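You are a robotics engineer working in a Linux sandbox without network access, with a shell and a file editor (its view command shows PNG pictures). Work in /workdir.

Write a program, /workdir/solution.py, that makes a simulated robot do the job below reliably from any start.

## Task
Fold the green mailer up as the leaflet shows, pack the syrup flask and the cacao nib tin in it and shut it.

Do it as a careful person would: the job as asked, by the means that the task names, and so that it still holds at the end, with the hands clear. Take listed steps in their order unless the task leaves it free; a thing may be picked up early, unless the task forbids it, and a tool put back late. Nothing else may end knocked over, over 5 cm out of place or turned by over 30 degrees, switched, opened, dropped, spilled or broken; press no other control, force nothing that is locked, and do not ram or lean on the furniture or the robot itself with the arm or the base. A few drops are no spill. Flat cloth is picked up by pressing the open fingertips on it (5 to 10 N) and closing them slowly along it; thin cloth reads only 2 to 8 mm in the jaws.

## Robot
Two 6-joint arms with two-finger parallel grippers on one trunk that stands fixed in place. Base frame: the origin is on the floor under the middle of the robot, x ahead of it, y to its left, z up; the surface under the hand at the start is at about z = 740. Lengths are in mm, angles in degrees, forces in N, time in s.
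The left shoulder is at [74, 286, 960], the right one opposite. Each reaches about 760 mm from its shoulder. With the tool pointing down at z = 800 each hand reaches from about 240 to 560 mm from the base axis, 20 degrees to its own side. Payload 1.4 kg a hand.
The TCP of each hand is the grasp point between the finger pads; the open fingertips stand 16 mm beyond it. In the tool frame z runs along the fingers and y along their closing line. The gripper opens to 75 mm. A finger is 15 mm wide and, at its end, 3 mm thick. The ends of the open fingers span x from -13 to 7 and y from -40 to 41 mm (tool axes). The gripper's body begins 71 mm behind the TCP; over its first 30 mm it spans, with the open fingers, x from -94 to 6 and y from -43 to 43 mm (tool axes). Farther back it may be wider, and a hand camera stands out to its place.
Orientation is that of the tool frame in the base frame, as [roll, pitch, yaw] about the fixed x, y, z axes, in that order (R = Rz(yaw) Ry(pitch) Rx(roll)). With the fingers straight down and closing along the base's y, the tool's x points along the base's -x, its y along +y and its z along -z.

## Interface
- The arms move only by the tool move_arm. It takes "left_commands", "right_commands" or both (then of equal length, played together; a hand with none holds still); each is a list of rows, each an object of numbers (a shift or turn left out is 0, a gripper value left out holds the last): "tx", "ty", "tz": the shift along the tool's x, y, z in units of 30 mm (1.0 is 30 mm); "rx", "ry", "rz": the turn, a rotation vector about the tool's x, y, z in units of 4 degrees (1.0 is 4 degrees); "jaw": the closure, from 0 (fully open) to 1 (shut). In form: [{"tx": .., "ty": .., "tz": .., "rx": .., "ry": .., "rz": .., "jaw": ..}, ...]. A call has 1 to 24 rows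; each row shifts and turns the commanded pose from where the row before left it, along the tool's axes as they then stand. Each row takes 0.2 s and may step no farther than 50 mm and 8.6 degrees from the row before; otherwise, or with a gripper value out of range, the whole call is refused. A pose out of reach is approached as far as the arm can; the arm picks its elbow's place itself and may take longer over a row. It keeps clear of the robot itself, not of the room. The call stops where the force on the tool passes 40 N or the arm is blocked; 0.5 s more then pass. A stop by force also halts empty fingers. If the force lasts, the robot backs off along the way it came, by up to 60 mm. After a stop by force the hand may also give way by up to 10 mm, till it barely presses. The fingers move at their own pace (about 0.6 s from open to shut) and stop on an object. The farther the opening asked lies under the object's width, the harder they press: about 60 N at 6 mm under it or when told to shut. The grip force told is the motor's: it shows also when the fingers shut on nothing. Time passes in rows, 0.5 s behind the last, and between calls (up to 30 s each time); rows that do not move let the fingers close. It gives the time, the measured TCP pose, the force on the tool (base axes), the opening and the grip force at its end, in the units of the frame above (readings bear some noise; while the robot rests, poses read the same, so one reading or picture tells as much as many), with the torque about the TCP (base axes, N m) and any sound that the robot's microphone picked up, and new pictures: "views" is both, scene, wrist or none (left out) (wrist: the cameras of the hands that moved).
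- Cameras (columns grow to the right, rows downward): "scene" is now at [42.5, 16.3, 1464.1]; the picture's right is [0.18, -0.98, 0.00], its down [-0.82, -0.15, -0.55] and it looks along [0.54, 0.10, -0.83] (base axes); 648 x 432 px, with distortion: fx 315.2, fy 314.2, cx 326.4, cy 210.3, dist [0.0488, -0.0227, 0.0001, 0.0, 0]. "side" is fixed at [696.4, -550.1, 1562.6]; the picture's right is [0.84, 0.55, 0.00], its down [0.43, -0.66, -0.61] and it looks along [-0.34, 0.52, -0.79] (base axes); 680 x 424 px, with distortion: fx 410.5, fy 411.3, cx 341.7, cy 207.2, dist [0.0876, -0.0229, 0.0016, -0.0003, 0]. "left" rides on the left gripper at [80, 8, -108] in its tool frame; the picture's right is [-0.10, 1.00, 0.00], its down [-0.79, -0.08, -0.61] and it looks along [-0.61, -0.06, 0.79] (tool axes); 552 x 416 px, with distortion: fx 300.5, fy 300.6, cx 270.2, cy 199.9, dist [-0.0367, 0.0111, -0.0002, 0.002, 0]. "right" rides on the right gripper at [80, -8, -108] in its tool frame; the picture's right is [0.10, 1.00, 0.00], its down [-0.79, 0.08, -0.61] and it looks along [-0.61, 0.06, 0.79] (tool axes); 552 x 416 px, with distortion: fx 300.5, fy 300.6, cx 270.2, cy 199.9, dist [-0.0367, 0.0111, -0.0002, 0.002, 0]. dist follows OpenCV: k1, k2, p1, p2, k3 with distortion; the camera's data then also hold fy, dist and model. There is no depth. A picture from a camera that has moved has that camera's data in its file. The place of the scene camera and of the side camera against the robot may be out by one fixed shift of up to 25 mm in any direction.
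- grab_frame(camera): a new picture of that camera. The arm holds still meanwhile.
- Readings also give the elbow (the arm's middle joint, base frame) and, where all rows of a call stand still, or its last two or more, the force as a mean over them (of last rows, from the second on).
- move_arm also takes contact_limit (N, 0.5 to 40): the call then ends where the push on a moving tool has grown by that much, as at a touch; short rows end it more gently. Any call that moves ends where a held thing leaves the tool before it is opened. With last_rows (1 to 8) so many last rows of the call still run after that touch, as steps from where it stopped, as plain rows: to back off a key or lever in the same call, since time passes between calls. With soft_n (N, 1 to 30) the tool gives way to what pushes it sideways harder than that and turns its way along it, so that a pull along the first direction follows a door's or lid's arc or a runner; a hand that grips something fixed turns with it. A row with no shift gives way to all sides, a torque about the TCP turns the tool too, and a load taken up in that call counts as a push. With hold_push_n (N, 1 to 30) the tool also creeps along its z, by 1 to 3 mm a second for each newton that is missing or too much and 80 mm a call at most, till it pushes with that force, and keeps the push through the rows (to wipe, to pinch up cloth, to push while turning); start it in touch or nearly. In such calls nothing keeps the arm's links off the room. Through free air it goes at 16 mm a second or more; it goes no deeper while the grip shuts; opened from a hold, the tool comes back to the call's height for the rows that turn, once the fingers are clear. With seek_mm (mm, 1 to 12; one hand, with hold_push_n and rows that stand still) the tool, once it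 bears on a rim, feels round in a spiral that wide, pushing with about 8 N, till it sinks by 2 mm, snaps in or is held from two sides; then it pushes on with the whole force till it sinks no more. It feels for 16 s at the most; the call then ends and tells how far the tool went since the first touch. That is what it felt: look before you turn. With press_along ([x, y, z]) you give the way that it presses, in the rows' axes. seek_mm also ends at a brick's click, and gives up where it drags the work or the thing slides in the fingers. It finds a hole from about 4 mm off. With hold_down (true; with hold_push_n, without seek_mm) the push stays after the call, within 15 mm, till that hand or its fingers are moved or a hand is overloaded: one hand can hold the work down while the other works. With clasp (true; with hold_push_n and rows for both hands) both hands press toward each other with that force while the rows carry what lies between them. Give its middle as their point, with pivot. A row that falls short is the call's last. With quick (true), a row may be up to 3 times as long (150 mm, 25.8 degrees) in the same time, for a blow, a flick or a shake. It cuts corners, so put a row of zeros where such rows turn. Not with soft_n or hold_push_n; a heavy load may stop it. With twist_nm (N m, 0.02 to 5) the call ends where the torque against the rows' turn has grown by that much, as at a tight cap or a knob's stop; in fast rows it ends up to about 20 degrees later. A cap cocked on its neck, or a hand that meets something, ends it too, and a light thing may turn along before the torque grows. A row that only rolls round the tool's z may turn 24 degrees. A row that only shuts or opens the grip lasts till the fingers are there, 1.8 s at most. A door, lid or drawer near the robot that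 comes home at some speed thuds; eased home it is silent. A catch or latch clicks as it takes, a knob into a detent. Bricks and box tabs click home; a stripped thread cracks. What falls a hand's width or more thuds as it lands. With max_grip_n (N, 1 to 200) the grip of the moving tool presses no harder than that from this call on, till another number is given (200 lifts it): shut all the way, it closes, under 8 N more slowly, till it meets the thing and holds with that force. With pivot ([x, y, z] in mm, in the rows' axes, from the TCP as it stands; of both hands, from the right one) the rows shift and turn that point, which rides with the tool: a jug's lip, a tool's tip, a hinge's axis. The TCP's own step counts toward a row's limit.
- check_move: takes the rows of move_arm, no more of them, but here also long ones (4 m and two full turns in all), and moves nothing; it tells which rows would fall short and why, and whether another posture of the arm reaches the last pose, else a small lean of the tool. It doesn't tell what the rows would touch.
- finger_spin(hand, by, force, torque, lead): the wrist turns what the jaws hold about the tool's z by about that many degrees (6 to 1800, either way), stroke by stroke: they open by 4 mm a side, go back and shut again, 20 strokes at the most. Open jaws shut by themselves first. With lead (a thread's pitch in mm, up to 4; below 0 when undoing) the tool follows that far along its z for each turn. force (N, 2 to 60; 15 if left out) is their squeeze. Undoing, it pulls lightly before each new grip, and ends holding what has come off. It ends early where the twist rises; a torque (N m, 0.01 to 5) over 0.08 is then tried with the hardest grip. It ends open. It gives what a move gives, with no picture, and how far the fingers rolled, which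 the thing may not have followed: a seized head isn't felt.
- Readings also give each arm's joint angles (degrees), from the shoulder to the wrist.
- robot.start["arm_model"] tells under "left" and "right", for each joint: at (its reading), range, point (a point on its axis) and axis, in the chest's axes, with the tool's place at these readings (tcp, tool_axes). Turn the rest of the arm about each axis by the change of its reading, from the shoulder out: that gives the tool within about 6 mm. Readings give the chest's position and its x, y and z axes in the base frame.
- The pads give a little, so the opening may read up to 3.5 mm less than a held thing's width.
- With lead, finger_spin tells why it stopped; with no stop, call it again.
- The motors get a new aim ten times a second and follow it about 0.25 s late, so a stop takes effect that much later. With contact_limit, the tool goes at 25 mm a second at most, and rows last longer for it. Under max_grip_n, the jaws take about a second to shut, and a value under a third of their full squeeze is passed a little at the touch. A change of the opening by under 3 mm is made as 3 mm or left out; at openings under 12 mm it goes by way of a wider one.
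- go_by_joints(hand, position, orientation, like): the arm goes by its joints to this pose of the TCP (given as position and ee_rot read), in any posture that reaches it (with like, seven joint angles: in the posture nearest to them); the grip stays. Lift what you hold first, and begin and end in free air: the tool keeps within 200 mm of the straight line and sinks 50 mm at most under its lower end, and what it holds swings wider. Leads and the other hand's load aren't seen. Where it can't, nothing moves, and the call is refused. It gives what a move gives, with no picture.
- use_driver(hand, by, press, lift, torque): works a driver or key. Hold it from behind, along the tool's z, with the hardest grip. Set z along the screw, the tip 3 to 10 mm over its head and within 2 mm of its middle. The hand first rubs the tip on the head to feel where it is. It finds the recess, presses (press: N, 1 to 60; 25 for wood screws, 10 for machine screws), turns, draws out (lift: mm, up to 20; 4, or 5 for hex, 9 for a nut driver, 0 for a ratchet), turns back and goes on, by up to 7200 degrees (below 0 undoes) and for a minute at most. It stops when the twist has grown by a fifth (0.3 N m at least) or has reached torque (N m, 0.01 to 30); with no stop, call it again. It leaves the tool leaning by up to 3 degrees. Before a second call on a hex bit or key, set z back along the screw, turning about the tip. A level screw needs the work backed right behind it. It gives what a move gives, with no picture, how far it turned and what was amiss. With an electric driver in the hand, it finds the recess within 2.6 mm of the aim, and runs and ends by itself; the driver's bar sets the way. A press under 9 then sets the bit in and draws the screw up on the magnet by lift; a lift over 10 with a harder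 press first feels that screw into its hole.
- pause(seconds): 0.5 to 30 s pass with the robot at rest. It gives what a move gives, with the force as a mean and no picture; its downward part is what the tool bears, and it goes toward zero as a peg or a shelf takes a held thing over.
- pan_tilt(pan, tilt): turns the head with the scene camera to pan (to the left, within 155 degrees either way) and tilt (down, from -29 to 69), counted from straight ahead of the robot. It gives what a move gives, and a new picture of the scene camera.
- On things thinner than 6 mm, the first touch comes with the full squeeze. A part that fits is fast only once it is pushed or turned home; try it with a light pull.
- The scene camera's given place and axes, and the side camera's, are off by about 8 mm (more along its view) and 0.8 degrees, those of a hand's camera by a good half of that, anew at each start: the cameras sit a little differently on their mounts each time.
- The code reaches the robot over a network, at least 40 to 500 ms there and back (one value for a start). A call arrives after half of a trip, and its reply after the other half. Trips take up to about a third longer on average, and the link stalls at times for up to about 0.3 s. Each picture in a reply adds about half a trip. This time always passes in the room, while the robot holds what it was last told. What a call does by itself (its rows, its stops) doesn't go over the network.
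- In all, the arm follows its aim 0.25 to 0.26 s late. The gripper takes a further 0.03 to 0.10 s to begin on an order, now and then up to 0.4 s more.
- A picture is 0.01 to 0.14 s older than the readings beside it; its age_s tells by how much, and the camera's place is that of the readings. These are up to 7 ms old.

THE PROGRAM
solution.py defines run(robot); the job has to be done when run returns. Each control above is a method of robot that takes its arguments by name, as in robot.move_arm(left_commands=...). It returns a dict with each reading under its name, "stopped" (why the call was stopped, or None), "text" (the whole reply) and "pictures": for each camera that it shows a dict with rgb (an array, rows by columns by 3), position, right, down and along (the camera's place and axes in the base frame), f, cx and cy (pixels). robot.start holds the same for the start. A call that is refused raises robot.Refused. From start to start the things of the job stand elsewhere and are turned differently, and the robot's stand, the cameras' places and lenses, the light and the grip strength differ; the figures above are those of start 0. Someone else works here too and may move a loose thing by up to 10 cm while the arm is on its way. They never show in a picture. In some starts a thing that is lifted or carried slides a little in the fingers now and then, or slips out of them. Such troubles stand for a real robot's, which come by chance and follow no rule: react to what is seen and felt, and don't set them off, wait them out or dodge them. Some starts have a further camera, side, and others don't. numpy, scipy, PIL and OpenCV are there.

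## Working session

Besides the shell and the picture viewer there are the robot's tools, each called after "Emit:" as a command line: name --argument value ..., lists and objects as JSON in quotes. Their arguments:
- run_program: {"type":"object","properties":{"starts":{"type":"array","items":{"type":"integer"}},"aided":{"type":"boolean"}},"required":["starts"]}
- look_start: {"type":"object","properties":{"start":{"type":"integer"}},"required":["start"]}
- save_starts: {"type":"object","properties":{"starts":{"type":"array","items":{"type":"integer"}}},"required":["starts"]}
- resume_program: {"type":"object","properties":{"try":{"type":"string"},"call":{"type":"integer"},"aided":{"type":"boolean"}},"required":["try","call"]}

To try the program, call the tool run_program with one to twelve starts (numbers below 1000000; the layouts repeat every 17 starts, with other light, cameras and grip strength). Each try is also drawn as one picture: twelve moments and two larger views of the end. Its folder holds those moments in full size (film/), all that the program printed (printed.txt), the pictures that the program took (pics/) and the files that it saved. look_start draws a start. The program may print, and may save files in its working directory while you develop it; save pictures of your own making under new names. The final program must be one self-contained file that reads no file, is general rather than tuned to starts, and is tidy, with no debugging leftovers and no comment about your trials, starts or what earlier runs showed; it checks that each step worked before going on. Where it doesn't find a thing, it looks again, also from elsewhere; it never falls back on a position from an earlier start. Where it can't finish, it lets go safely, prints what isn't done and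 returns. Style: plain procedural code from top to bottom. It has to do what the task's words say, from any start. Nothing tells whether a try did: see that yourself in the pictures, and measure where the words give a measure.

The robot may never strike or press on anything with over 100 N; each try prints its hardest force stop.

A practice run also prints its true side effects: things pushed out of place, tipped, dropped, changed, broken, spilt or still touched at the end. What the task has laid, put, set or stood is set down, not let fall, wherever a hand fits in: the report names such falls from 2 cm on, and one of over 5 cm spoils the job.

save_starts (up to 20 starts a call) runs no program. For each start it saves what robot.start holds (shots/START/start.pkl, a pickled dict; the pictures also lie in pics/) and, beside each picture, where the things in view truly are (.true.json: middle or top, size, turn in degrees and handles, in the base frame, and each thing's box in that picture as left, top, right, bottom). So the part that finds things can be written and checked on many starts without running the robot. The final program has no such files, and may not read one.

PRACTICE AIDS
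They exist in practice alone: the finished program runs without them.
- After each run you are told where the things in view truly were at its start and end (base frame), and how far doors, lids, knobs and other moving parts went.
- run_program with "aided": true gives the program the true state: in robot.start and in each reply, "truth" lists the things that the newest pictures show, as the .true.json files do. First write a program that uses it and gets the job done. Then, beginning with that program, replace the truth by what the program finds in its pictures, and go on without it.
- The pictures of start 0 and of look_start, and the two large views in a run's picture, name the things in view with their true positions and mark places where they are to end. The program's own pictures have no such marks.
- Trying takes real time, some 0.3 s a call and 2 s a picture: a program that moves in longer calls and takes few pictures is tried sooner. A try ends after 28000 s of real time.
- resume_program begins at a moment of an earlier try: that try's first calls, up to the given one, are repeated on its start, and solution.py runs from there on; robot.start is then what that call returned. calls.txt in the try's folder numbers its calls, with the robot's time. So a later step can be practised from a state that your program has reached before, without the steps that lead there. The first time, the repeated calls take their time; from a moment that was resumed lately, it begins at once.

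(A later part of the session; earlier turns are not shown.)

```bash
cd /workdir; sed -n 420,830p job.py
```

```text
def draw_wall(end):
    """The edge of a finger presses on a left ear's top and draws it inward, which lifts its wall."""
    t, R = ENDS[end], ori('left', -90, 47)
    y = np.clip(abs(on('left ' + end + ' ear', S['folds'], (-138, t * 111, 0))[1]), 46, 64)

    def on_top(y, z, down=0, inward=0):
        return at((-74, t * y, z), R, (0, -t * inward, -down), finger(R, (0, t, 0), 24, -5))

    go('left', on_top(y, 100), gap=24)
    go('left', on_top(y, 78), on_top(y, 70, 4), step=8)
    S['folds'][end] = 80  # dev
    go('left', on_top(42, 68, 5, .5), on_top(26, 66, 5, .5), step=8)
    S['folds'][end] = 68
    go('left', *(shifted(here('left'), [0, 0, z]) for z in (8, 34)), step=12)


def rail(hand, x, z, down=0, inward=0, y=0, yaw=-90):
    """The slanted edges of the fingers laid level across a side of the mailer."""
    s = -side(hand)
    return at((s * x, y, z), ori(hand, yaw, 47), (-s * inward, 0, -down), (-5, 0, 0))


def close_end_walls():
    """Both left fingers press on the tops of the left ears and shut, which stands both end walls up."""
    go('left', rail('left', 72, 98), gap=75)
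    bias = near('left', rail('left', 72, 82), tolerance=2, tries=2, mask=(0, 1, 0))
    go('left', shifted(rail('left', 72, 74), bias), shifted(rail('left', 72, 68, 8), bias), step=6)
    S['folds'].update(front=85, back=85)
    go('left', shifted(rail('left', 72, 66, 12), bias), step=1.5, gap=50, gradual=True)
    go('left', shifted(rail('left', 72, 62, 15), bias), step=1.5, gap=30, gradual=True)
    go('left', shifted(rail('left', 72, 58, 17), bias), step=1.5, gap=19, gradual=True)


def wrapping(hand, lean, x, z, inward=0, down=0, gap=58):
    s, R = -side(hand), rot(0, 20) @ pad(hand, lean)
    return at((s * x, -14, z), R, (-s * inward, 0, -down), finger(R, (s, 0, -.5), gap))


def astride(hand, z, down=0, x=90):
    return at((-side(hand) * x, -8, z), rot(0, 19) @ pad(hand, 0), (0, 0, -down))


def wall_names(hand):
    return [hand + part for part in (' wall', ' top', ' lining')]


def rolled(hand):
    """A side wall stays upright only with its tabs in their slots."""
    survey(scan=wall_names(hand))
    if S['folds'][hand + ' wall'] > 80:
        S['folds'].update(dict.fromkeys(wall_names(hand), 90))
    return S['folds'][hand + ' wall'] > 80


def wrap(hand):
    """One finger stands the side wall up while the other rolls its lining over the ears; then they squeeze it."""
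    G = lambda *f: S['folds'].update(zip(wall_names(hand), f), **{hand + ' front ear': 90, hand + ' back ear': 90})  # dev
    G(85, 0, 0)  # dev
    go(hand, wrapping(hand, 66, 170, 40), wrapping(hand, 62, 125, 50, 1), step=15, gap=58, gradual=True)
    G(90, 45, 10)  # dev
    near(hand, wrapping(hand, 52, 99, 54, 2.5, 1.5), step=12, mask=(1, 0, 1))
    G(90, 97, 25)  # dev
    go(hand, wrapping(hand, 25, 98, 56, 2, 3), wrapping(hand, 0, 98, 55, 0, 4), step=12)
    G(90, 90, 68)  # dev
    go(hand, wrapping(hand, 0, 97, 35, 0, 4, 46), wrapping(hand, 0, 96, 13, 0, 3, 35), step=6, gap=35, gradual=True)
    near(hand, wrapping(hand, 0, 96, 13, 0, 1, 35), mask=(0, 1, 1), tries=2)
    held = slack(shifted(S['aim'][hand], 5 * side(hand) * S['box'][1][:, 0]))._replace(point=np.zeros(3))
    S['folds'].update(dict.fromkeys(wall_names(hand) + [hand + ' front ear', hand + ' back ear'], 90))
    go(hand, held, gap=0, gradual=True, step=4, max_grip_n=200, rest=4)


def clear_of_wall(hand):
    return at((-side(hand) * 150, -10, 130), ori(hand, -30, 35))


def sink_tabs(hand):
    """Squeezed, the tabs are over their slots: the fingers press down and ease off till the lining slides."""
    held = S['aim'][hand]
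    for _ in range(2):
        if opening(hand) > 10.5:
            go(hand, held, gap=0, rest=6)
    held = held._replace(push=vec(0, 0, -21, 0, 0, 0))
    go(hand, held, step=8)
    for grip in (13, 9, 6):
        go(hand, held, gap=0, max_grip_n=grip, rest=4)
    go(hand, astride(hand, 15), gap=30, max_grip_n=200, rest=2)
    go(hand, astride(hand, 110), clear_of_wall(hand))


def seat_wall(hand):
    """Press on a rolled wall's top, which clicks its tabs home."""
    def on_top(z, down=0):
        return rail(hand, 66, z, down, y=-3, yaw=-86)

    go(hand, clear_of_wall(hand), on_top(100), gap=0)
    go(hand, on_top(78), on_top(72, 24), step=8, rest=1)
    go(hand, on_top(76), on_top(100), clear_of_wall(hand))


def roll_wall(hand):
    """Roll a side wall over and lock it, till both its tabs have clicked."""
    clicks, stays = S['clicks'], False
    for _ in range(3):
        if stays:
            go(hand, astride(hand, 110), astride(hand, 13), gap=36)
            go(hand, astride(hand, 13), gap=0, max_grip_n=200, rest=4)
        else:
            go(hand, wrapping(hand, 55, 250, 110, gap=20), wrapping(hand, 66, 235, 32, gap=20), gap=20)
            wrap(hand)
        sink_tabs(hand)
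        stays = rolled(hand)
        if stays:
            seat_wall(hand)
            if S['clicks'] >= clicks + 2:
                break
    return stays


def close_right_wall():
    survey(*ENDS, 'left front ear', 'left back ear', *wall_names('right'))
    if S['folds']['right wall'] > 80:
        seat_wall('right')
        park('right')
        return rolled('right')
    hold('right')
    go('left', rail('left', 120, 125, yaw=-60))
    for _ in range(3):
        for end in ENDS:
            if S['folds'][end] < 63:
                draw_wall(end)
        close_end_walls()
        folds = survey(*ENDS, scan=ENDS)
        if min(folds['front'], folds['back']) > 82:
            break
        go('left', slack(S['aim']['left']), rail('left', 72, 100), step=12)
        survey('left front ear', 'left back ear', scan=ENDS)
    else:
        raise Setback('the end walls do not stand up')
    unhold('right')
    go('right', wrapping('right', 20, 130, 175), wrapping('right', 45, 215, 165))
    done = roll_wall('right')
    go('left', rail('left', 72, 62, 6, 2), rail('left', 56, 64, 4, 2), step=6)
    go('left', rail('left', 60, 100), rail('left', 150, 130, yaw=-40))
    park(*HANDS)
    return done


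def close_left_wall():
    survey(*ENDS, 'left front ear', 'left back ear', scan=wall_names('left'))
    if S['folds']['left wall'] > 80:
        seat_wall('left')
        park('left')
        return rolled('left')
    go('right', astride('right', 120), astride('right', 36), gap=44)
    go('right', astride('right', 36), gap=0, max_grip_n=200, rest=3)
    go('right', astride('right', 36, 12))
    for _ in range(3):
        if S['folds']['left wall'] > 28:
            break
        raise_door('left', (60, 64, 60, 2.5), (85, 60, 58, 2.5))
        go('left', *(on_door('left', *k) for k in ((60, 66, 58, 1), (40, 76, 60, 0), (35, 175, 60, 0))), step=20)
        survey(scan=['left wall'])
    done = S['folds']['left wall'] > 28 and roll_wall('left')
    go('right', astride('right', 36), gap=44, rest=2)
    go('right', astride('right', 125))
    park(*HANDS)
    if done:
        S['folds'].update(dict.fromkeys([*ENDS, *wall_names('left')], 90))
    return done


# ---------------------------------------------------------------- packing

def in_mailer(name):
    """Whether an item's colour shows inside the mailer."""
    view = scene_view()
    inside = np.zeros(view.green.shape, np.uint8)
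    cv2.fillConvexPoly(inside, np.int32(block(view, vec(165, 105, 50), S['place'])), 1)
    seen = cv2.findNonZero(cv2.morphologyEx(item_mask(view, name) & inside, cv2.MORPH_OPEN, np.ones((2, 2), np.uint8)))
    return seen is not None and len(seen) > .1 * cv2.contourArea(block(view, ITEMS[name], S['place']))


def pick(name):
    """Take an item across its width; gives the hand."""
    place = locate(name)
    hand = hand_for(place)
    if norm(from_shoulder(hand, place)) > 460 or abs(local(box_frame(place))[0][0]) < 230:
        slide_item(name, place)
        place = locate(name)

    def over(z):
        p = vec(*place[:2], TABLE + z)
        turns = [rot(2, place[2] + k) @ ori(hand, 90, 15) for k in (0, 180)]
        return spot((p, min(turns, key=lambda R: abs(ik(hand, (vec(*p[:2], TABLE), R))[0][5] + 20))))

    go(hand, *swing(hand, over(110)), over(55), gap=75)
    seen = find_item(wrist_view(hand), name)
    if seen is None or norm(seen[:2] - place[:2]) > 20:
        raise Setback('the ' + name + ' is not where it was')
    place = vec(*(seen[:2] + place[:2]) / 2, place[2])
    near(hand, over(35), over(8), step=15, tolerance=2)
    go(hand, S['aim'][hand], gap=0, max_grip_n=25, rest=5)
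    if not 46 < opening(hand) < 57:
        raise Setback('the ' + name + ' is not in the fingers')
    return hand, here(hand).p[2] - TABLE


def pack(name):
    survey()
    if name in S['packed'] and in_mailer(name):
        return True
    hand, height = pick(name)
    floor = CARD + sum(ITEMS[below][2] for below in S['packed'] if below != name)

    def inside(z, down=0, x=0):
        return at((-side(hand) * x, 5 - z * .14, height + floor + z + 3), ori(hand, 90, 15, 8), (0, 0, -down))

    S['packed'] = list(dict.fromkeys(S['packed'] + [name]))
    go(hand, shifted(S['aim'][hand], [0, 0, 100]), holding=True)
    go(hand, *swing(hand, inside(105 - floor, 0, 200)), holding=True)
    survey()
    go(hand, inside(100 - floor, 0, 100), inside(100 - floor), holding=True)
    bias = near(hand, inside(15), tolerance=2, step=20, holding=True)
    go(hand, shifted(inside(-1, 2), bias), step=8, holding=True)
    go(hand, slack(S['aim'][hand]), gap=60, rest=3)
    go(hand, inside(100 - floor), inside(130 - floor, 0, 215))
    park(hand)
    return in_mailer(name)


# ---------------------------------------------------------------- the lid

WINGS = 'left wing', 'right wing'


def crease_wings():
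    """Both hands pinch the wings and bend them forward, in turn far past square."""
    def on_wing(hand, angle, out=0):
        grip = vec(-side(hand) * (118 + out), 183.6 + out * .7, CARD / 2), rot(0, -90) @ ori(hand, 90, 52)
        S['folds'][hand + ' wing'] = angle  # dev
        return at(*compose(panel(hand + ' wing', {'back': 90, hand + ' wing': angle}), grip))

    angles = {h: S['folds'][h + ' wing'] for h in HANDS}
    go_both(lambda h: swing(h, on_wing(h, angles[h], 54)), gap=50)
    go_both(lambda h: on_wing(h, angles[h]), step=20)
    go_both(lambda h: on_wing(h, angles[h]), gap=0, max_grip_n=200, rest=2)
    if not all(.8 < opening(h) < 5 for h in HANDS):
        raise Setback('a wing is not in the fingers')
    set_place((385, 0, -90))
    for turns in (((25, 25), (50, 45), (82, 45), (116, 45)), ((85, 52), (60, 60), (60, 88), (60, 116)),
                  ((60, 88), (60, 60))):
        go_both(lambda h: [on_wing(h, pair[HANDS.index(h)]) for pair in turns], step=15)
    go_both(lambda h: on_wing(h, 60), gap=30, rest=1)
    go_both(lambda h: on_wing(h, 60, 44))
    S['folds'].update(dict.fromkeys(WINGS, 60))


def squeeze_wings():
    """Astride the lid, the fingers press both wings flat against it, from where they spring back to square."""
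    def astride_lid(hand, x, front, gap, inward=0):
        s = -side(hand)
        p, R = compose(panel('lid', {'back': 90}), (vec(s * x, 187.6, front), rot(0, -90) @ ori(hand, 90, 65)))
        return at(p, R, (-s * inward, 0, 0), finger(R, (0, -1, 0), gap))

    def path(*stops):
        return lambda h: [astride_lid(h, *stop) for stop in stops]

    go_both(lambda h: swing(h, astride_lid(h, 170, 70, 54)) + [astride_lid(h, 150, 38, 54)], gap=54)
    go_both(path((112, 38, 54)), step=15)
    S['folds'].update(dict.fromkeys(WINGS, 100))  # dev
    go_both(path((96, 41, 54, 2), (74, 42, 54, 4)), step=8)
    S['folds'].update(dict.fromkeys(WINGS, 172))  # dev
    go_both(path((54, 33, 40, 3), (45, 21, 24, 1.5), (41, 5, 6)), step=5, gap=0, gradual=True, max_grip_n=200, rest=2)
    S['folds'].update(dict.fromkeys(WINGS, 93))
    go_both(path((48, 25, 28), (80, 42, 54)), step=10, gap=54, gradual=True)
    go_both(path((170, 40, 54)))


def fold_wings():
    folds = survey(scan=WINGS)
    if min(folds[name] for name in WINGS) < 50:
        crease_wings()
        folds = survey(scan=WINGS)
    for _ in range(2):
        if 50 <= min(folds[name] for name in WINGS) < 88:
            squeeze_wings()
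            folds = survey(scan=WINGS)
    park(*HANDS)
    return min(folds[name] for name in WINGS) > 85


def crease_tuck():
    """The hand pinches the tuck flap and bends it forward, tipping the mailer back to have room for the turn."""
    def on_tuck(tilt, angle, out=0, back=0, down=0, moment=0):
        folds, tip_back = {'back': 90, 'lid': tilt / 10, 'tuck': angle}, rot(0, -tilt)
        grip = vec(40 + out / 2, 269.3 + out, CARD / 2), rot(0, -90) @ ori('right', 90, 28)
        pose = compose((vec(0, 58, 0) - tip_back @ [0, 58, 0], tip_back), compose(panel('tuck', folds), grip))
        S['folds'].update(folds)  # dev
        return at(*pose, (0, back, -down), twist=(moment, 0, 0))

    angle = np.clip(survey(scan=['tuck'])['tuck'], 0, 60)
    go('right', *swing('right', on_tuck(0, angle, 55)), gap=50)
    go('right', on_tuck(0, angle), step=20)
    pinch('right', on_tuck(0, angle))
    go('right', on_tuck(12, max(20, angle), 0, .2, 5, 90), on_tuck(25, 60, 0, -.6, 4.5, 200),
       on_tuck(35, 95, 0, -.6, 4.5, 290), on_tuck(42, 119, 0, -1, 4.5, 350), step=15)
    go('right', on_tuck(32, 95, 0, -1, 3, 200), on_tuck(15, 72, 0, -.3, 3, 80), on_tuck(0, 58, 0, 0, 2), step=15)
    go('right', on_tuck(0, 58), gap=40, rest=1)
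    go('right', on_tuck(0, 58, 45), shifted(on_tuck(0, 58, 45), 130 * S['box'][1][:, 0]))
    S['folds'].update(tuck=60, lid=0)
    return survey(scan=['tuck'])['tuck'] > 48


def shut_lid():
    """One finger bends the tuck flap under, the other bears on the lid; so held, the flap is led in behind the
    front wall, and the lid is pressed home."""
    def on_flap(lid, tuck, turn, gap, back=0, down=0, lean=55, r=42):
        folds, R = {'back': 90, 'lid': lid, 'tuck': tuck}, rot(0, turn) @ ori('right', 90, lean)
        S['folds'].update(folds)  # dev
        return at(on('tuck', folds, (-3, 235.3 + r, 0)), R, (0, back, -down), finger(R, (0, -1, 0), gap, 5))

    over, axes = shifted(on_flap(0, 60, -20, 68, r=50), [0, 0, 14]), S['box'][1]
    go('right', on_flap(2, 57, 10, 68)._replace(p=over.p + axes @ [45, -20, 35]), shifted(over, axes @ [10, 0, 15]),
       over, gap=68)
    go('right', on_flap(1, 62, -22, 68, -.3, .8, r=50), on_flap(7, 88, -24, 68, .4, 2.4, r=44), step=8)
    near('right', on_flap(7, 113, -26, 68, .8, 3.8), step=8, mask=(0, 0, 1), tolerance=2.5)
    near('right', on_flap(8, 115, -26, 46, 0, 3), step=8, gap=46, gradual=True, rest=1, mask=(0, 0, 1), tolerance=2.5)
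    track('right', *(on_flap(lid, 116, lid - 35, 46, -1.2, 3, 55 - lid / 4) for lid in (20, 32, 44, 54, 63)), step=10)
    p, R = local(tip('right'))
    rear = p + R @ finger(R, (0, 1, 0), 46, 5)

    def on_lid(gap, turn, y, z, down):
        Q = rot(0, turn) @ ori('right', 90, 42)
        return at((rear[0], rear[1] + y, z), Q, (0, -.8, -down), finger(Q, (0, 1, 0), gap, 5))

    S['folds'].update(lid=70, tuck=103)  # dev
    go('right', on_lid(53, 14, -1, rear[2] - 3, 4.5), step=6, gap=53, gradual=True)
    go('right', on_lid(66, -8, -3, rear[2] - 8, 4.5), step=6, gap=66, gradual=True)
    S['folds'].update(lid=90, tuck=90)
    go('right', on_lid(66, -12, -7, 79, 5), on_lid(66, -12, -8, 69, 12), step=8)
    go('right', on_lid(66, -12, -8, 76, 0), on_lid(66, -5, -8, 150, 0))
    park('right')
    return survey(scan=['lid', 'tuck'])['lid'] > 82


# ---------------------------------------------------------------- the job

def withdraw():
    """Open the fingers, draw the hands back along them and take them out of the way."""
    for h in HANDS:
        try:
            held = spot(tip(h))
            if held.p[2] < 900 or abs(held.p[1]) < 300:
                go(h, held, gap=min(75, opening(h) + 20), max_grip_n=200, rest=2)
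                go(h, shifted(held, vec(0, 0, 15) - 60 * held.R[:, 2] * [.5, 1, 1]), step=20)
                if norm(reading(h)[0] - S['command'][h][0]) > 12:
                    rest_at_reading(h)
                go(h, shifted(S['aim'][h], [0, 0, max(0, 890 - S['aim'][h].p[2])]))
            go(h, *swing(h, parking(h)))
        except Setback:
            continue
        reseat(h)


def attempt(step, *arguments):
    """Try a step till its own check says that it is done."""
    for _ in range(3):
        try:
            if step(*arguments):
                return True
        except Setback as setback:
            S['why'] = str(setback)
            withdraw()
    return False


STEPS = [('finding the mailer', measure_arms),
         ('making room round the flask', clear_item, 'syrup flask'),
         ('making room round the tin', clear_item, 'cacao nib tin'),
         ('raising the front and back wall', raise_end_walls),
         ('setting the mailer straight', straighten, (368, 0, -90), (14, 20, 4)),
         ('folding the left ears in', fold_ears, 'left'),
         ('folding the right ears in', fold_ears, 'right'),
         ('creasing the right wall', crease_right_wall),
         ('rolling the right wall over', close_right_wall),
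         ('rolling the left wall over', close_left_wall),
         ('packing the flask', pack, 'syrup flask'),
         ('packing the tin', pack, 'cacao nib tin'),
         ('folding the wings', fold_wings),
         ('folding the tuck flap', crease_tuck),
         ('shutting the lid', shut_lid)]


def run(robot):
    begin(robot)
    S.update(folds={}, packed=[], why='')
    S['mount'] = {h: compose(invert(reading(h)), camera_pose(robot.start['pictures'][h])) for h in HANDS}
    for k, (_, step, *arguments) in enumerate(STEPS):
        if not attempt(step, *arguments):
            withdraw()
            print('Not done:', ', '.join(what for what, *_ in STEPS[k:]) + '.', S['why'])
            return
    print('The mailer is folded, packed and shut.')
```

```bash
cd /workdir; cat mailer.py eyes.py harness.py mk.py
```

```text
# ---------------------------------------------------------------- the mailer

# each panel's parent, a point of its crease, the way it extends from there and its corners, in the flat blank
PANELS = {
    'base': (None, (0, 0), (0, 0), [(-93.2, -56.5), (93.2, -56.5), (93.2, 56.5), (-93.2, 56.5)]),
    'front': ('base', (0, -56.5), (0, -1), [(-90, -124.6), (90, -124.6), (90, -56.5), (-90, -56.5)]),
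    'back': ('base', (0, 56.5), (0, 1), [(-90, 56.5), (90, 56.5), (90, 125.6), (-90, 125.6)]),
    'lid': ('back', (0, 125.6), (0, 1), [(-82, 125.6), (82, 125.6), (82, 235.3), (-82, 235.3)]),
    'tuck': ('lid', (0, 235.3), (0, 1), [(-77.7, 235.3), (77.7, 235.3), (77.7, 283), (72, 293), (60, 297.3),
                                         (-60, 297.3), (-72, 293), (-77.7, 283)])}
for which in HANDS:
    for part, parent, corners in (
            (' wall', 'base', [(93.2, 57.2), (93.2, -57.2), (162.3, -57.2), (162.3, 57.2)]),
            (' top', which + ' wall', [(162.3, 53.2), (162.3, -53.2), (169, -53.2), (169, 53.2)]),
            (' lining', which + ' top', [(169, 53.2), (169, -53.2), (236.5, -50.8), (236.5, 50.8)]),
            (' front ear', 'front', [(90, -58.8), (90, -122.5), (120, -121), (143, -108), (143, -59.5)]),
            (' back ear', 'back', [(90, 58.8), (90, 122.5), (120, 121), (143, 108), (143, 59.5)]),
            (' wing', 'lid', [(82, 127), (82, 229), (142.5, 207.5), (142.5, 174), (125, 148.7), (104, 133)])):
        PANELS[which + part] = (parent, (-side(which) * corners[0][0], 0), (-side(which), 0),
                                [(-side(which) * x, y) for x, y in corners])


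def panel(name, folds):
    """The pose that takes the flat blank to where this panel is, given the angles of the creases."""
    parent, point, way, _ = PANELS[name]
    if parent is None:
        return np.zeros(3), np.eye(3)
    point, R = vec(*point, CARD / 2), rv(vec(way[1], -way[0], 0) * folds.get(name, 0))
    return compose(panel(parent, folds), (point - R @ point, R))


def on(name, folds, point):
    p, R = panel(name, folds)
    return p + R @ vec(*point)


def cut_sides(name):
    """The sides of a panel that are cut edges, not creases."""
    corners = np.array(PANELS[name][3])
    creases = [(point, way) for key, (parent, point, way, _) in PANELS.items() if parent and name in (key, parent)]
    pairs = [[k, (k + 1) % len(corners)] for k in range(len(corners))]
    return [pair for pair in pairs if all(abs((corners[pair] - point) @ way).max() > .1 for point, way in creases)]


CUTS = {name: cut_sides(name) for name in PANELS}
SLOTS = np.array([[(x * u, y * v, CARD) for u, v in ((85.3, 17.5), (90, 17.5), (90, 41), (85.3, 41))]
                  for x in (1, -1) for y in (1, -1)])


def ori(hand, yaw=0, out=0, back=0):
    """Fingers down in the mailer's axes: yaw 0 has the camera to the front, 90 to the hand's own side;
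    the hand leans out to that side and back toward the robot."""
    s = side(hand)
    return rv([back, -s * out, 0]) @ rot(2, 90 - s * yaw) @ DOWN


def at(p, R, push=(0, 0, 0), point=(0, 0, 0), twist=(0, 0, 0)):
    """A spot given in the mailer's axes."""
    axes = S['box'][1]
    return spot(compose(S['box'], (vec(*p), R)), axes @ vec(*push), point, axes @ vec(*twist))


def local(pose):
    return compose(invert(S['box']), pose)


# ---------------------------------------------------------------- seeing the mailer

PLATE = [(170, -400, 893), (170, 400, 893), (-100, 400, 893), (-100, -400, 893)]
View = namedtuple('View', 'picture pose colours green known')


def balanced(picture):
    """The picture with the table top made white."""
    rgb = cv2.GaussianBlur(picture['rgb'].astype(np.float32), (0, 0), .5)
    light = rgb.min(2)
    return rgb / np.median(rgb[light >= np.percentile(light, 80)], 0)


def warm(colours):
    red, green, blue = np.moveaxis(colours, 2, 0)
    return (red - blue > .22 * (red + blue) + .015) & (red > 1.1 * green)


def view_of(picture, pose):
    """How much of each pixel is green card, and which pixels the robot does not hide."""
    colours, square = balanced(picture), np.ones((3, 3), np.uint8)
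    excess = colours[..., 1] - colours[..., 0]
    tint = excess / (colours[..., 1] + colours[..., 0] + .03)
    pure = np.clip((tint / np.median(np.r_[.25, tint[tint > .12]]) - .3) / .45, 0, 1)
    wide = np.ones((5, 5), np.uint8)
    share = np.clip(1.12 * excess / np.maximum(cv2.dilate(cv2.blur(excess, (3, 3)), wide), .05), 0, 1)
    green = np.maximum(pure, share * cv2.dilate(pure, wide))
    links, hands = np.zeros((2, *green.shape), np.uint8)
    for h in HANDS:
        tips, _, joints, _ = (value[0] for value in chain(h, ik(h, reading(h))[0]))
        for mask, a, b, width in ((links, joints[1], joints[2], 100), (links, joints[2], joints[3], 95),
                                  (hands, joints[3], tips, 280)):
            depth = ((a + b) / 2 - pose[0]) @ pose[1][:, 2]
            if depth > 150:
                cv2.line(mask, *np.int32(project(picture, pose, [a, b])).tolist(), 1, int(picture['f'] * width / depth))
    cv2.fillConvexPoly(links, np.int32(project(picture, pose, PLATE)), 1)
    dark = hands & (colours.max(2) < .52) & (pure < .3) & ~warm(colours)
    dark = cv2.morphologyEx(dark, cv2.MORPH_OPEN, np.ones((4, 4), np.uint8))
    return View(picture, pose, colours, green, np.float32(links | cv2.dilate(dark, square, iterations=2) == 0))


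def drawn(view, place, folds, window):
    """The mailer's green faces as they would show in a window (left, top, width, height) of a view."""
    pose = compose(invert(box_frame(place)), view.pose)
    canvas, slabs = np.zeros((window[3] * 3, window[2] * 3), np.uint8), []
    for name, (_, _, _, corners) in PANELS.items():
        p, R = panel(name, folds)
        heights = (0, CARD) if (pose[0] - p) @ R[:, 2] > CARD / 2 else (CARD, 0)
        slabs.append((name, np.array([[(x, y, z) for x, y in corners] for z in heights]) @ R.T + p))

    def pixels(points):
        return np.int32((project(view.picture, pose, points) - window[:2] + 1 / 3) * 48)

    for name, slab in sorted(slabs, key=lambda s: -norm(s[1].mean((0, 1)) - pose[0])):
        far, near = pixels(slab)
        cv2.fillConvexPoly(canvas, cv2.convexHull(np.vstack([far, near])), 255, 8, 4)
        for i, j in CUTS[name]:
            cv2.fillConvexPoly(canvas, np.array([far[i], far[j], near[j], near[i]]), 0, 8, 4)
        cv2.fillConvexPoly(canvas, near, 255, 8, 4)
        if name == 'base':
            cv2.fillPoly(canvas, list(pixels(SLOTS)), 0, 8, 4)
    return np.float32(cv2.resize(canvas, window[2:], interpolation=cv2.INTER_AREA)) / 255


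def search_mailer(view, place, folds, turns):
    """Where in the whole picture the mailer fits best."""
    signs, best = (2 * view.green - 1) * view.known, (-np.inf, None)
    size = signs.shape[::-1]
    for turn in turns:
        u, v = np.int32(project(view.picture, view.pose, vec(*place[:2], TABLE))).tolist()
        shape = drawn(view, place + [0, 0, turn], folds, (u - 150, v - 150, 300, 300))
        scores = cv2.filter2D(signs, -1, shape, anchor=(150, 150), borderType=cv2.BORDER_CONSTANT)
        if scores.max() > best[0]:
            best = scores.max(), vec(*on_table(view, np.unravel_index(scores.T.argmax(), size))[:2], place[2] + turn)
    return best[1]


def on_table(view, pixel, height=0):
    """The point of a level over the table that shows at a pixel."""
    ray = vec(0, 0, 1)
    for _ in range(6):
        ray[:2] += (pixel - project(view.picture, (np.zeros(3), np.eye(3)), ray * 100)) / view.picture['f']
    ray = view.pose[1] @ ray
    return view.pose[0] + ray * (TABLE + height - view.pose[0][2]) / ray[2]


def fit_mailer(view, place, folds, free=(), scan=()):
    """The mailer's place and the angles of the free creases that match a view best, and the share left amiss.
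    The creases in scan are tried through their whole range."""
    names = list(dict.fromkeys([*scan, *free]))
    reach = np.array([(x, y, z) for x in (-260, 260) for y in (-150, 320) for z in (0, 130)], float)
    corners = project(view.picture, compose(invert(box_frame(place)), view.pose), reach)
    low, high = (np.int32(np.clip(c, 0, view.green.shape[::-1])).tolist() for c in (corners.min(0), corners.max(0)))
    window = *low, high[0] - low[0], high[1] - low[1]
    green, known = (image[low[1]:high[1], low[0]:high[0]] for image in (view.green, view.known))
    x = vec(*place, *(folds.get(name, 0) for name in names))
    steps = vec(1.5, 1.5, .5, *[2.5] * len(names))

    def misses(y, blur):
        wrong = (drawn(view, y[:3], {**folds, **dict(zip(names, y[3:]))}, window) - green) * known
        return cv2.GaussianBlur(wrong, (0, 0), blur).ravel()

    for blur in (3, 1.5, .8):
        for k in range(3, 3 + len(scan) * (blur > 1)):
            trials = [np.r_[x[:k], angle, x[k + 1:]] for angle in (x[k], *range(0, 121, 8))]
            x = min(trials, key=lambda y: norm(misses(y, .8)))
        for _ in range(4):
            r = misses(x, blur)
            J = np.array([misses(x + d, blur) - misses(x - d, blur) for d in np.diag(steps)]).T / 2
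            move_by = -np.linalg.solve(J.T @ J + .02 * np.eye(len(x)), J.T @ r)
            x = min((x + steps * np.clip(move_by * f, -6, 6) for f in (0, .5, 1, 2)), key=lambda y: norm(misses(y, blur)))
            if abs(move_by).max() < .15:
                break
    folds = {**folds, **dict(zip(names, x[3:].tolist()))}
    shape = drawn(view, x[:3], folds, window) * known
    near_it = cv2.dilate(shape, np.ones((9, 9), np.uint8)) > .5
    return x[:3], folds, float((abs(misses(x, 1.2)).reshape(shape.shape)[near_it] > .5).sum() / (shape.sum() + 1))


# ---------------------------------------------------------------- seeing the flask and the tin

# length (without the flask's cap), width and height
ITEMS = {'syrup flask': vec(92, 52, 22), 'cacao nib tin': vec(80, 52, 20)}


def item_mask(view, name):
    """The pixels that have an item's colour."""
    red, _, blue = np.moveaxis(view.colours, 2, 0)
    return np.uint8(warm(view.colours) & ((red > .55) & (red - blue > .3) if name == 'syrup flask' else red < .62))


def block(view, size, place, floor=0):
    """The outline in a view of a block that stands on the table."""
    corners = np.array([(x, y, z) for x in (-.5, .5) for y in (-.5, .5) for z in (0, 1)]) * size + [0, 0, floor]
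    p, R = box_frame(place)
    return cv2.convexHull(np.float32(project(view.picture, view.pose, corners @ R.T + p)))[:, 0]


def find_item(view, name):
    """The place (x, y, turn) of an item that lies flat on the table, or None."""
    size, found = ITEMS[name], []
    red, green, blue = np.moveaxis(view.colours, 2, 0)
    stain = np.clip(2 * (red - blue) if name == 'syrup flask' else 1.7 - 2 * green - view.green, 0, 1)

    def contrasts(place, width):
        outline = block(view, size - [1, 1, 0], place)
        sides = np.roll(outline, -1, 0) - outline
        lengths = np.hypot(*sides.T)
        points = outline[:, None] + np.linspace(.1, .9, 9)[:, None] * sides[:, None]
        normals = (sides[:, ::-1] * [1, -1] / lengths[:, None])[:, None] * width
        steps = sample(stain, points - normals) - sample(stain, points + normals)
        return steps, sample(view.known, points) * lengths[:, None] / (9 * lengths.sum())

    def score(place, width):
        return -np.multiply(*contrasts(place, width)).sum()

    mask = cv2.morphologyEx(item_mask(view, name), cv2.MORPH_CLOSE, np.ones((5, 5), np.uint8))
    for contour in cv2.findContours(mask, cv2.RETR_EXTERNAL, cv2.CHAIN_APPROX_NONE)[0]:
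        place = vec(*on_table(view, np.float32(cv2.minAreaRect(contour)[0]), size[2] * .7)[:2], 0)
        area = cv2.contourArea(block(view, size, place))
        if not (150 < place[0] < 850 and abs(place[1]) < 750
                and .35 * area < cv2.contourArea(cv2.convexHull(contour)) < 1.5 * area):
            continue
        pixel = area ** .5 / 30
        place = min((place + [x, y, turn] for x in (-7, 0, 7) for y in (-7, 0, 7) for turn in range(-90, 90, 12)),
                    key=lambda guess: score(guess, 2 * pixel))
        for width in (1.6 * pixel, max(.9, .6 * pixel)):
            place = minimize(score, place, width, 'Nelder-Mead',
                             options=dict(initial_simplex=place + 3 * np.eye(4, 3), xatol=.2, fatol=.002)).x
        steps, weights = contrasts(place, max(1.2, pixel))
        found.append(((weights * (steps > .2)).sum(), place))
    sure, place = max(found, key=lambda f: f[0], default=(0, None))
    return place if sure > .62 else None


import pickle, time, zlib, base64, sys, traceback
np.set_printoptions(precision=0, suppress=True, linewidth=250)
CAP=1100; LOG=[]; CALLS=[0]; TRUE={}; SEEN={}; REC=[]; PICS=[0]
NAME={'front wall':'front','back wall':'back','lid':'lid','tuck flap':'tuck'}
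for h_ in HANDS:
    for a_,b_ in (('outer wall','wall'),('wall top','top'),('inner wall','lining'),('front ear','front ear'),('back ear','back ear'),('lid wing','wing')): NAME[h_+' '+a_]=h_+' '+b_
def short(n): return n if ' ' not in n else n[0].upper()+''.join(w[0] for w in n.split()[1:]) if 'ear' in n else n[0].upper()+n.split()[1][:3]
def log(*a):
    with open('out.txt','a') as f: f.write(' '.join(str(x) for x in a)+'\n')
def iv(v): return '('+' '.join('%d'%round(x) for x in v)+')'
class Spy:
    def __init__(s,r): s.r=r; s.start=r.start
    def __getattr__(s,n):
        f=getattr(s.r,n)
        if n=='Refused': return f
        def g(**k):
            o=f(**k); CALLS[0]+=1
            if o.get('t',0)>s.start['t']+CAP: raise SystemError('time cap')
            for t in o.get('truth',[]):
                if 'now' in t and t['name'][13:] in NAME: TRUE[NAME[t['name'][13:]]]=round(t['now'])
                elif t['name']=='green mailer': TRUE['box']=iv([*t['centre'],t['yaw'],t['tilt']])
                elif t['name'] in ITEMS: TRUE[t['name'][:5]]=iv([*t['centre'],t['yaw'],t['tilt']])
            if n=='move_arm': moved(k,o)
            if n=='go_by_joints':
                h=k['hand']; log(CALLS[0],'t%.0f'%o['t'],'RESEAT',h,*['%s %s'%(iv(reading(h,r)[0]-S['command'][h][0]),iv(rlog(reading(h,r)[1]@S['command'][h][1].T))) for r in (S['reply'],o)],o['stopped'])
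            return o
        return g
def changes():
    o=['%s=%s'%(short(k),v) for k,v in TRUE.items() if v!=SEEN.get(k,0) and (isinstance(v,str) or abs(v-SEEN.get(k,0))>1)]
    SEEN.update({k:v for k,v in TRUE.items() if isinstance(v,str) or abs(v-SEEN.get(k,0))>1}); return ' '.join(o)
def caller():
    f=sys._getframe(2)
    while f and f.f_code.co_name in ('g','moved','move','go','go_both','near','make_up','pinches','rolled','<dictcomp>','track','pinch','<listcomp>','<lambda>','survey','survey_','scene_view','<genexpr>','wrist_view','find_item_'): f=f.f_back
    return '%s:%d'%(f.f_code.co_name,f.f_lineno-OFFSET)
def moved(k,o):
    S['reply']=o; parts=[]; B=S.get('box',(np.zeros(3),np.eye(3)))
    for h in HANDS:
        if h+'_commands' in k:
            p=here(h).p; d=B[1].T@(S['aim'][h].p-p)
            parts.append('%s%s lag%s F%s o%.0f'%(h[0],iv(B[1].T@(p-B[0])),iv(d),iv(B[1].T@vec(*o[h+'_ft_force'])),o[h+'_opening']))
    log(CALLS[0],'t%.0f'%o['t'],caller(),*parts,'|',changes(),*['!! '+str(o[x])[:150] for x in ('heard','stopped') if o.get(x)],*(['!! SHORT'] if 'as far as the arm can' in o['text'] else []))
survey_,fit_,find_item_,attempt_,calibrate_,withdraw_,run_=survey,fit_mailer,find_item,attempt,calibrate,withdraw,run
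LAST=[None]
def fit_mailer(view,place,folds,free=(),scan=()):
    r=fit_(view,place,folds,free,scan); LAST[0]=r[2]
    REC.append(dict(call=CALLS[0],pose=view.pose,known=np.packbits(view.known>.5),place=place,folds=dict(folds),free=tuple(free),scan=tuple(scan),out=r,true=dict(TRUE),picture={k:v for k,v in view.picture.items() if k!='rgb'},jpg=cv2.imencode('.png',view.picture['rgb'])[1] if r[2]>9 else None))
    return r
def survey(*free,**k):
    t=time.process_time(); who=caller()
    try: return survey_(*free,**k)
    finally:
        names=list(dict.fromkeys([*k.get('scan',()),*free]))
        log(CALLS[0],'  SURVEY',who,iv(S['place']),'true',TRUE.get('box'),'amiss %.2f'%LAST[0],*['%s %.0f/%s'%(short(n),S['folds'].get(n,0),TRUE.get(n)) for n in names],'cpu %.1f'%(time.process_time()-t),'|',changes())
def find_item(view,name):
    r=find_item_(view,name); log(CALLS[0],'  ITEM',name,None if r is None else iv(r),'true',TRUE.get(name[:5])); return r
def calibrate(views,tips,*a):
    t=time.process_time(); r=calibrate_(views,tips,*a)
    log('  CAL',[len(v) for v in views.values()],[len(v) for v in tips.values()],'rms %.2f'%r,iv(S['place']),'true',TRUE.get('box'),'cpu %.1f'%(time.process_time()-t)); return r
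def withdraw():
    log('  WITHDRAW',S['why'])
    for c in ('side','scene'):
        if c in S['robot'].start['pictures'] or c in S.get('cameras',()): S['robot'].grab_frame(camera=c)
    log(CALLS[0],'   ',changes()); withdraw_()
def plain(x):
    if isinstance(x,Spot): return ('Spot',*x)
    if isinstance(x,dict): return {k:plain(v) for k,v in x.items()}
    return x
def unplain(x):
    if isinstance(x,tuple) and x and isinstance(x[0],str) and x[0]=='Spot': return Spot(*x[1:])
    if isinstance(x,dict): return {k:unplain(v) for k,v in x.items()}
    return x
STAGE=[0]; FIRST=[0]
def attempt(step,*a):
    k=STAGE[0]; STAGE[0]+=1
    if k<FIRST[0] or k>UPTO: return True
    if k==FIRST[0] and ST:
        S.update(unplain(STATE[0]['S'])); TRUE.update(STATE[0]['true']); SEEN.update(TRUE); CALLS[0]=STATE[0]['calls']; S['reply']={**STATE[0]['reply'],'pictures':{}}
    S.setdefault('cameras',list(S['robot'].start.get('pictures',{})))
    state=dict(S=plain({x:v for x,v in S.items() if x not in('robot','reply')}),true=TRUE,calls=CALLS[0],stage=k,reply={x:v for x,v in S['reply'].items() if x not in('pictures','truth')})
    open('s%d.state'%k,'w').write(base64.b64encode(zlib.compress(pickle.dumps(state))).decode())
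    log('== STAGE',k,step.__name__,*a,'call',CALLS[0],'t',S['reply']['t'],'real %.0f'%(time.time()-T0))
    def tried(*a):
        r=step(*a); log('== RESULT',k,step.__name__,r,'|',' '.join('%s=%s'%(short(n),v) for n,v in TRUE.items() if v)); return r
    try: return attempt_(tried,*a)
    finally: pickle.dump(REC,open('rec.pkl','wb'))
STATE=[]; T0=time.time()
def run(robot):
    spy=Spy(robot)
    if ST:
        states=[pickle.loads(zlib.decompress(base64.b64decode(s))) for s in ST]
        STATE.append(min(states,key=lambda s:sum(norm(vec(*s['reply'][h+'_joint angles'])-robot.start[h+'_joint angles']) for h in HANDS if h+'_joint angles' in robot.start)+abs(s['reply']['t']-robot.start['t'])))
        FIRST[0]=STATE[0]['stage']; spy.start={**STATE[0]['reply'],'pictures':{h:dict(position=[0,0,0],right=[1,0,0],down=[0,1,0],along=[0,0,1]) for h in HANDS}}
    try: run_(spy)
    except Exception:
        log('CRASH',traceback.format_exc()); print('CRASH')
    log('== END t',S['reply']['t'],'real %.0f'%(time.time()-T0))
"""python3 mk.py [final] | [upto=K] [runs/xxx/sK.state ...]"""
import sys,py_compile
parts=[''.join(l for l in open(f) if not l.rstrip().endswith('# dev')) for f in ('arms.py','cams.py','mailer.py','eyes.py','job.py')]
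src=''.join(parts)
if sys.argv[1:]!=['final']:
    upto=[int(a[5:]) for a in sys.argv[1:] if a.startswith('upto=')] or [99]
    off=''.join(parts[:4]).count('\n')
    src+='\nOFFSET=%d; UPTO=%d\nST=%r\n'%(off,upto[0],[open(a).read() for a in sys.argv[1:] if a.endswith('.state')])+open('harness.py').read()
    open('job_built.py','w').write(parts[4])
open('solution.py','w').write(src); py_compile.compile('solution.py',doraise=True); print(src.count('\n'),'lines')
```

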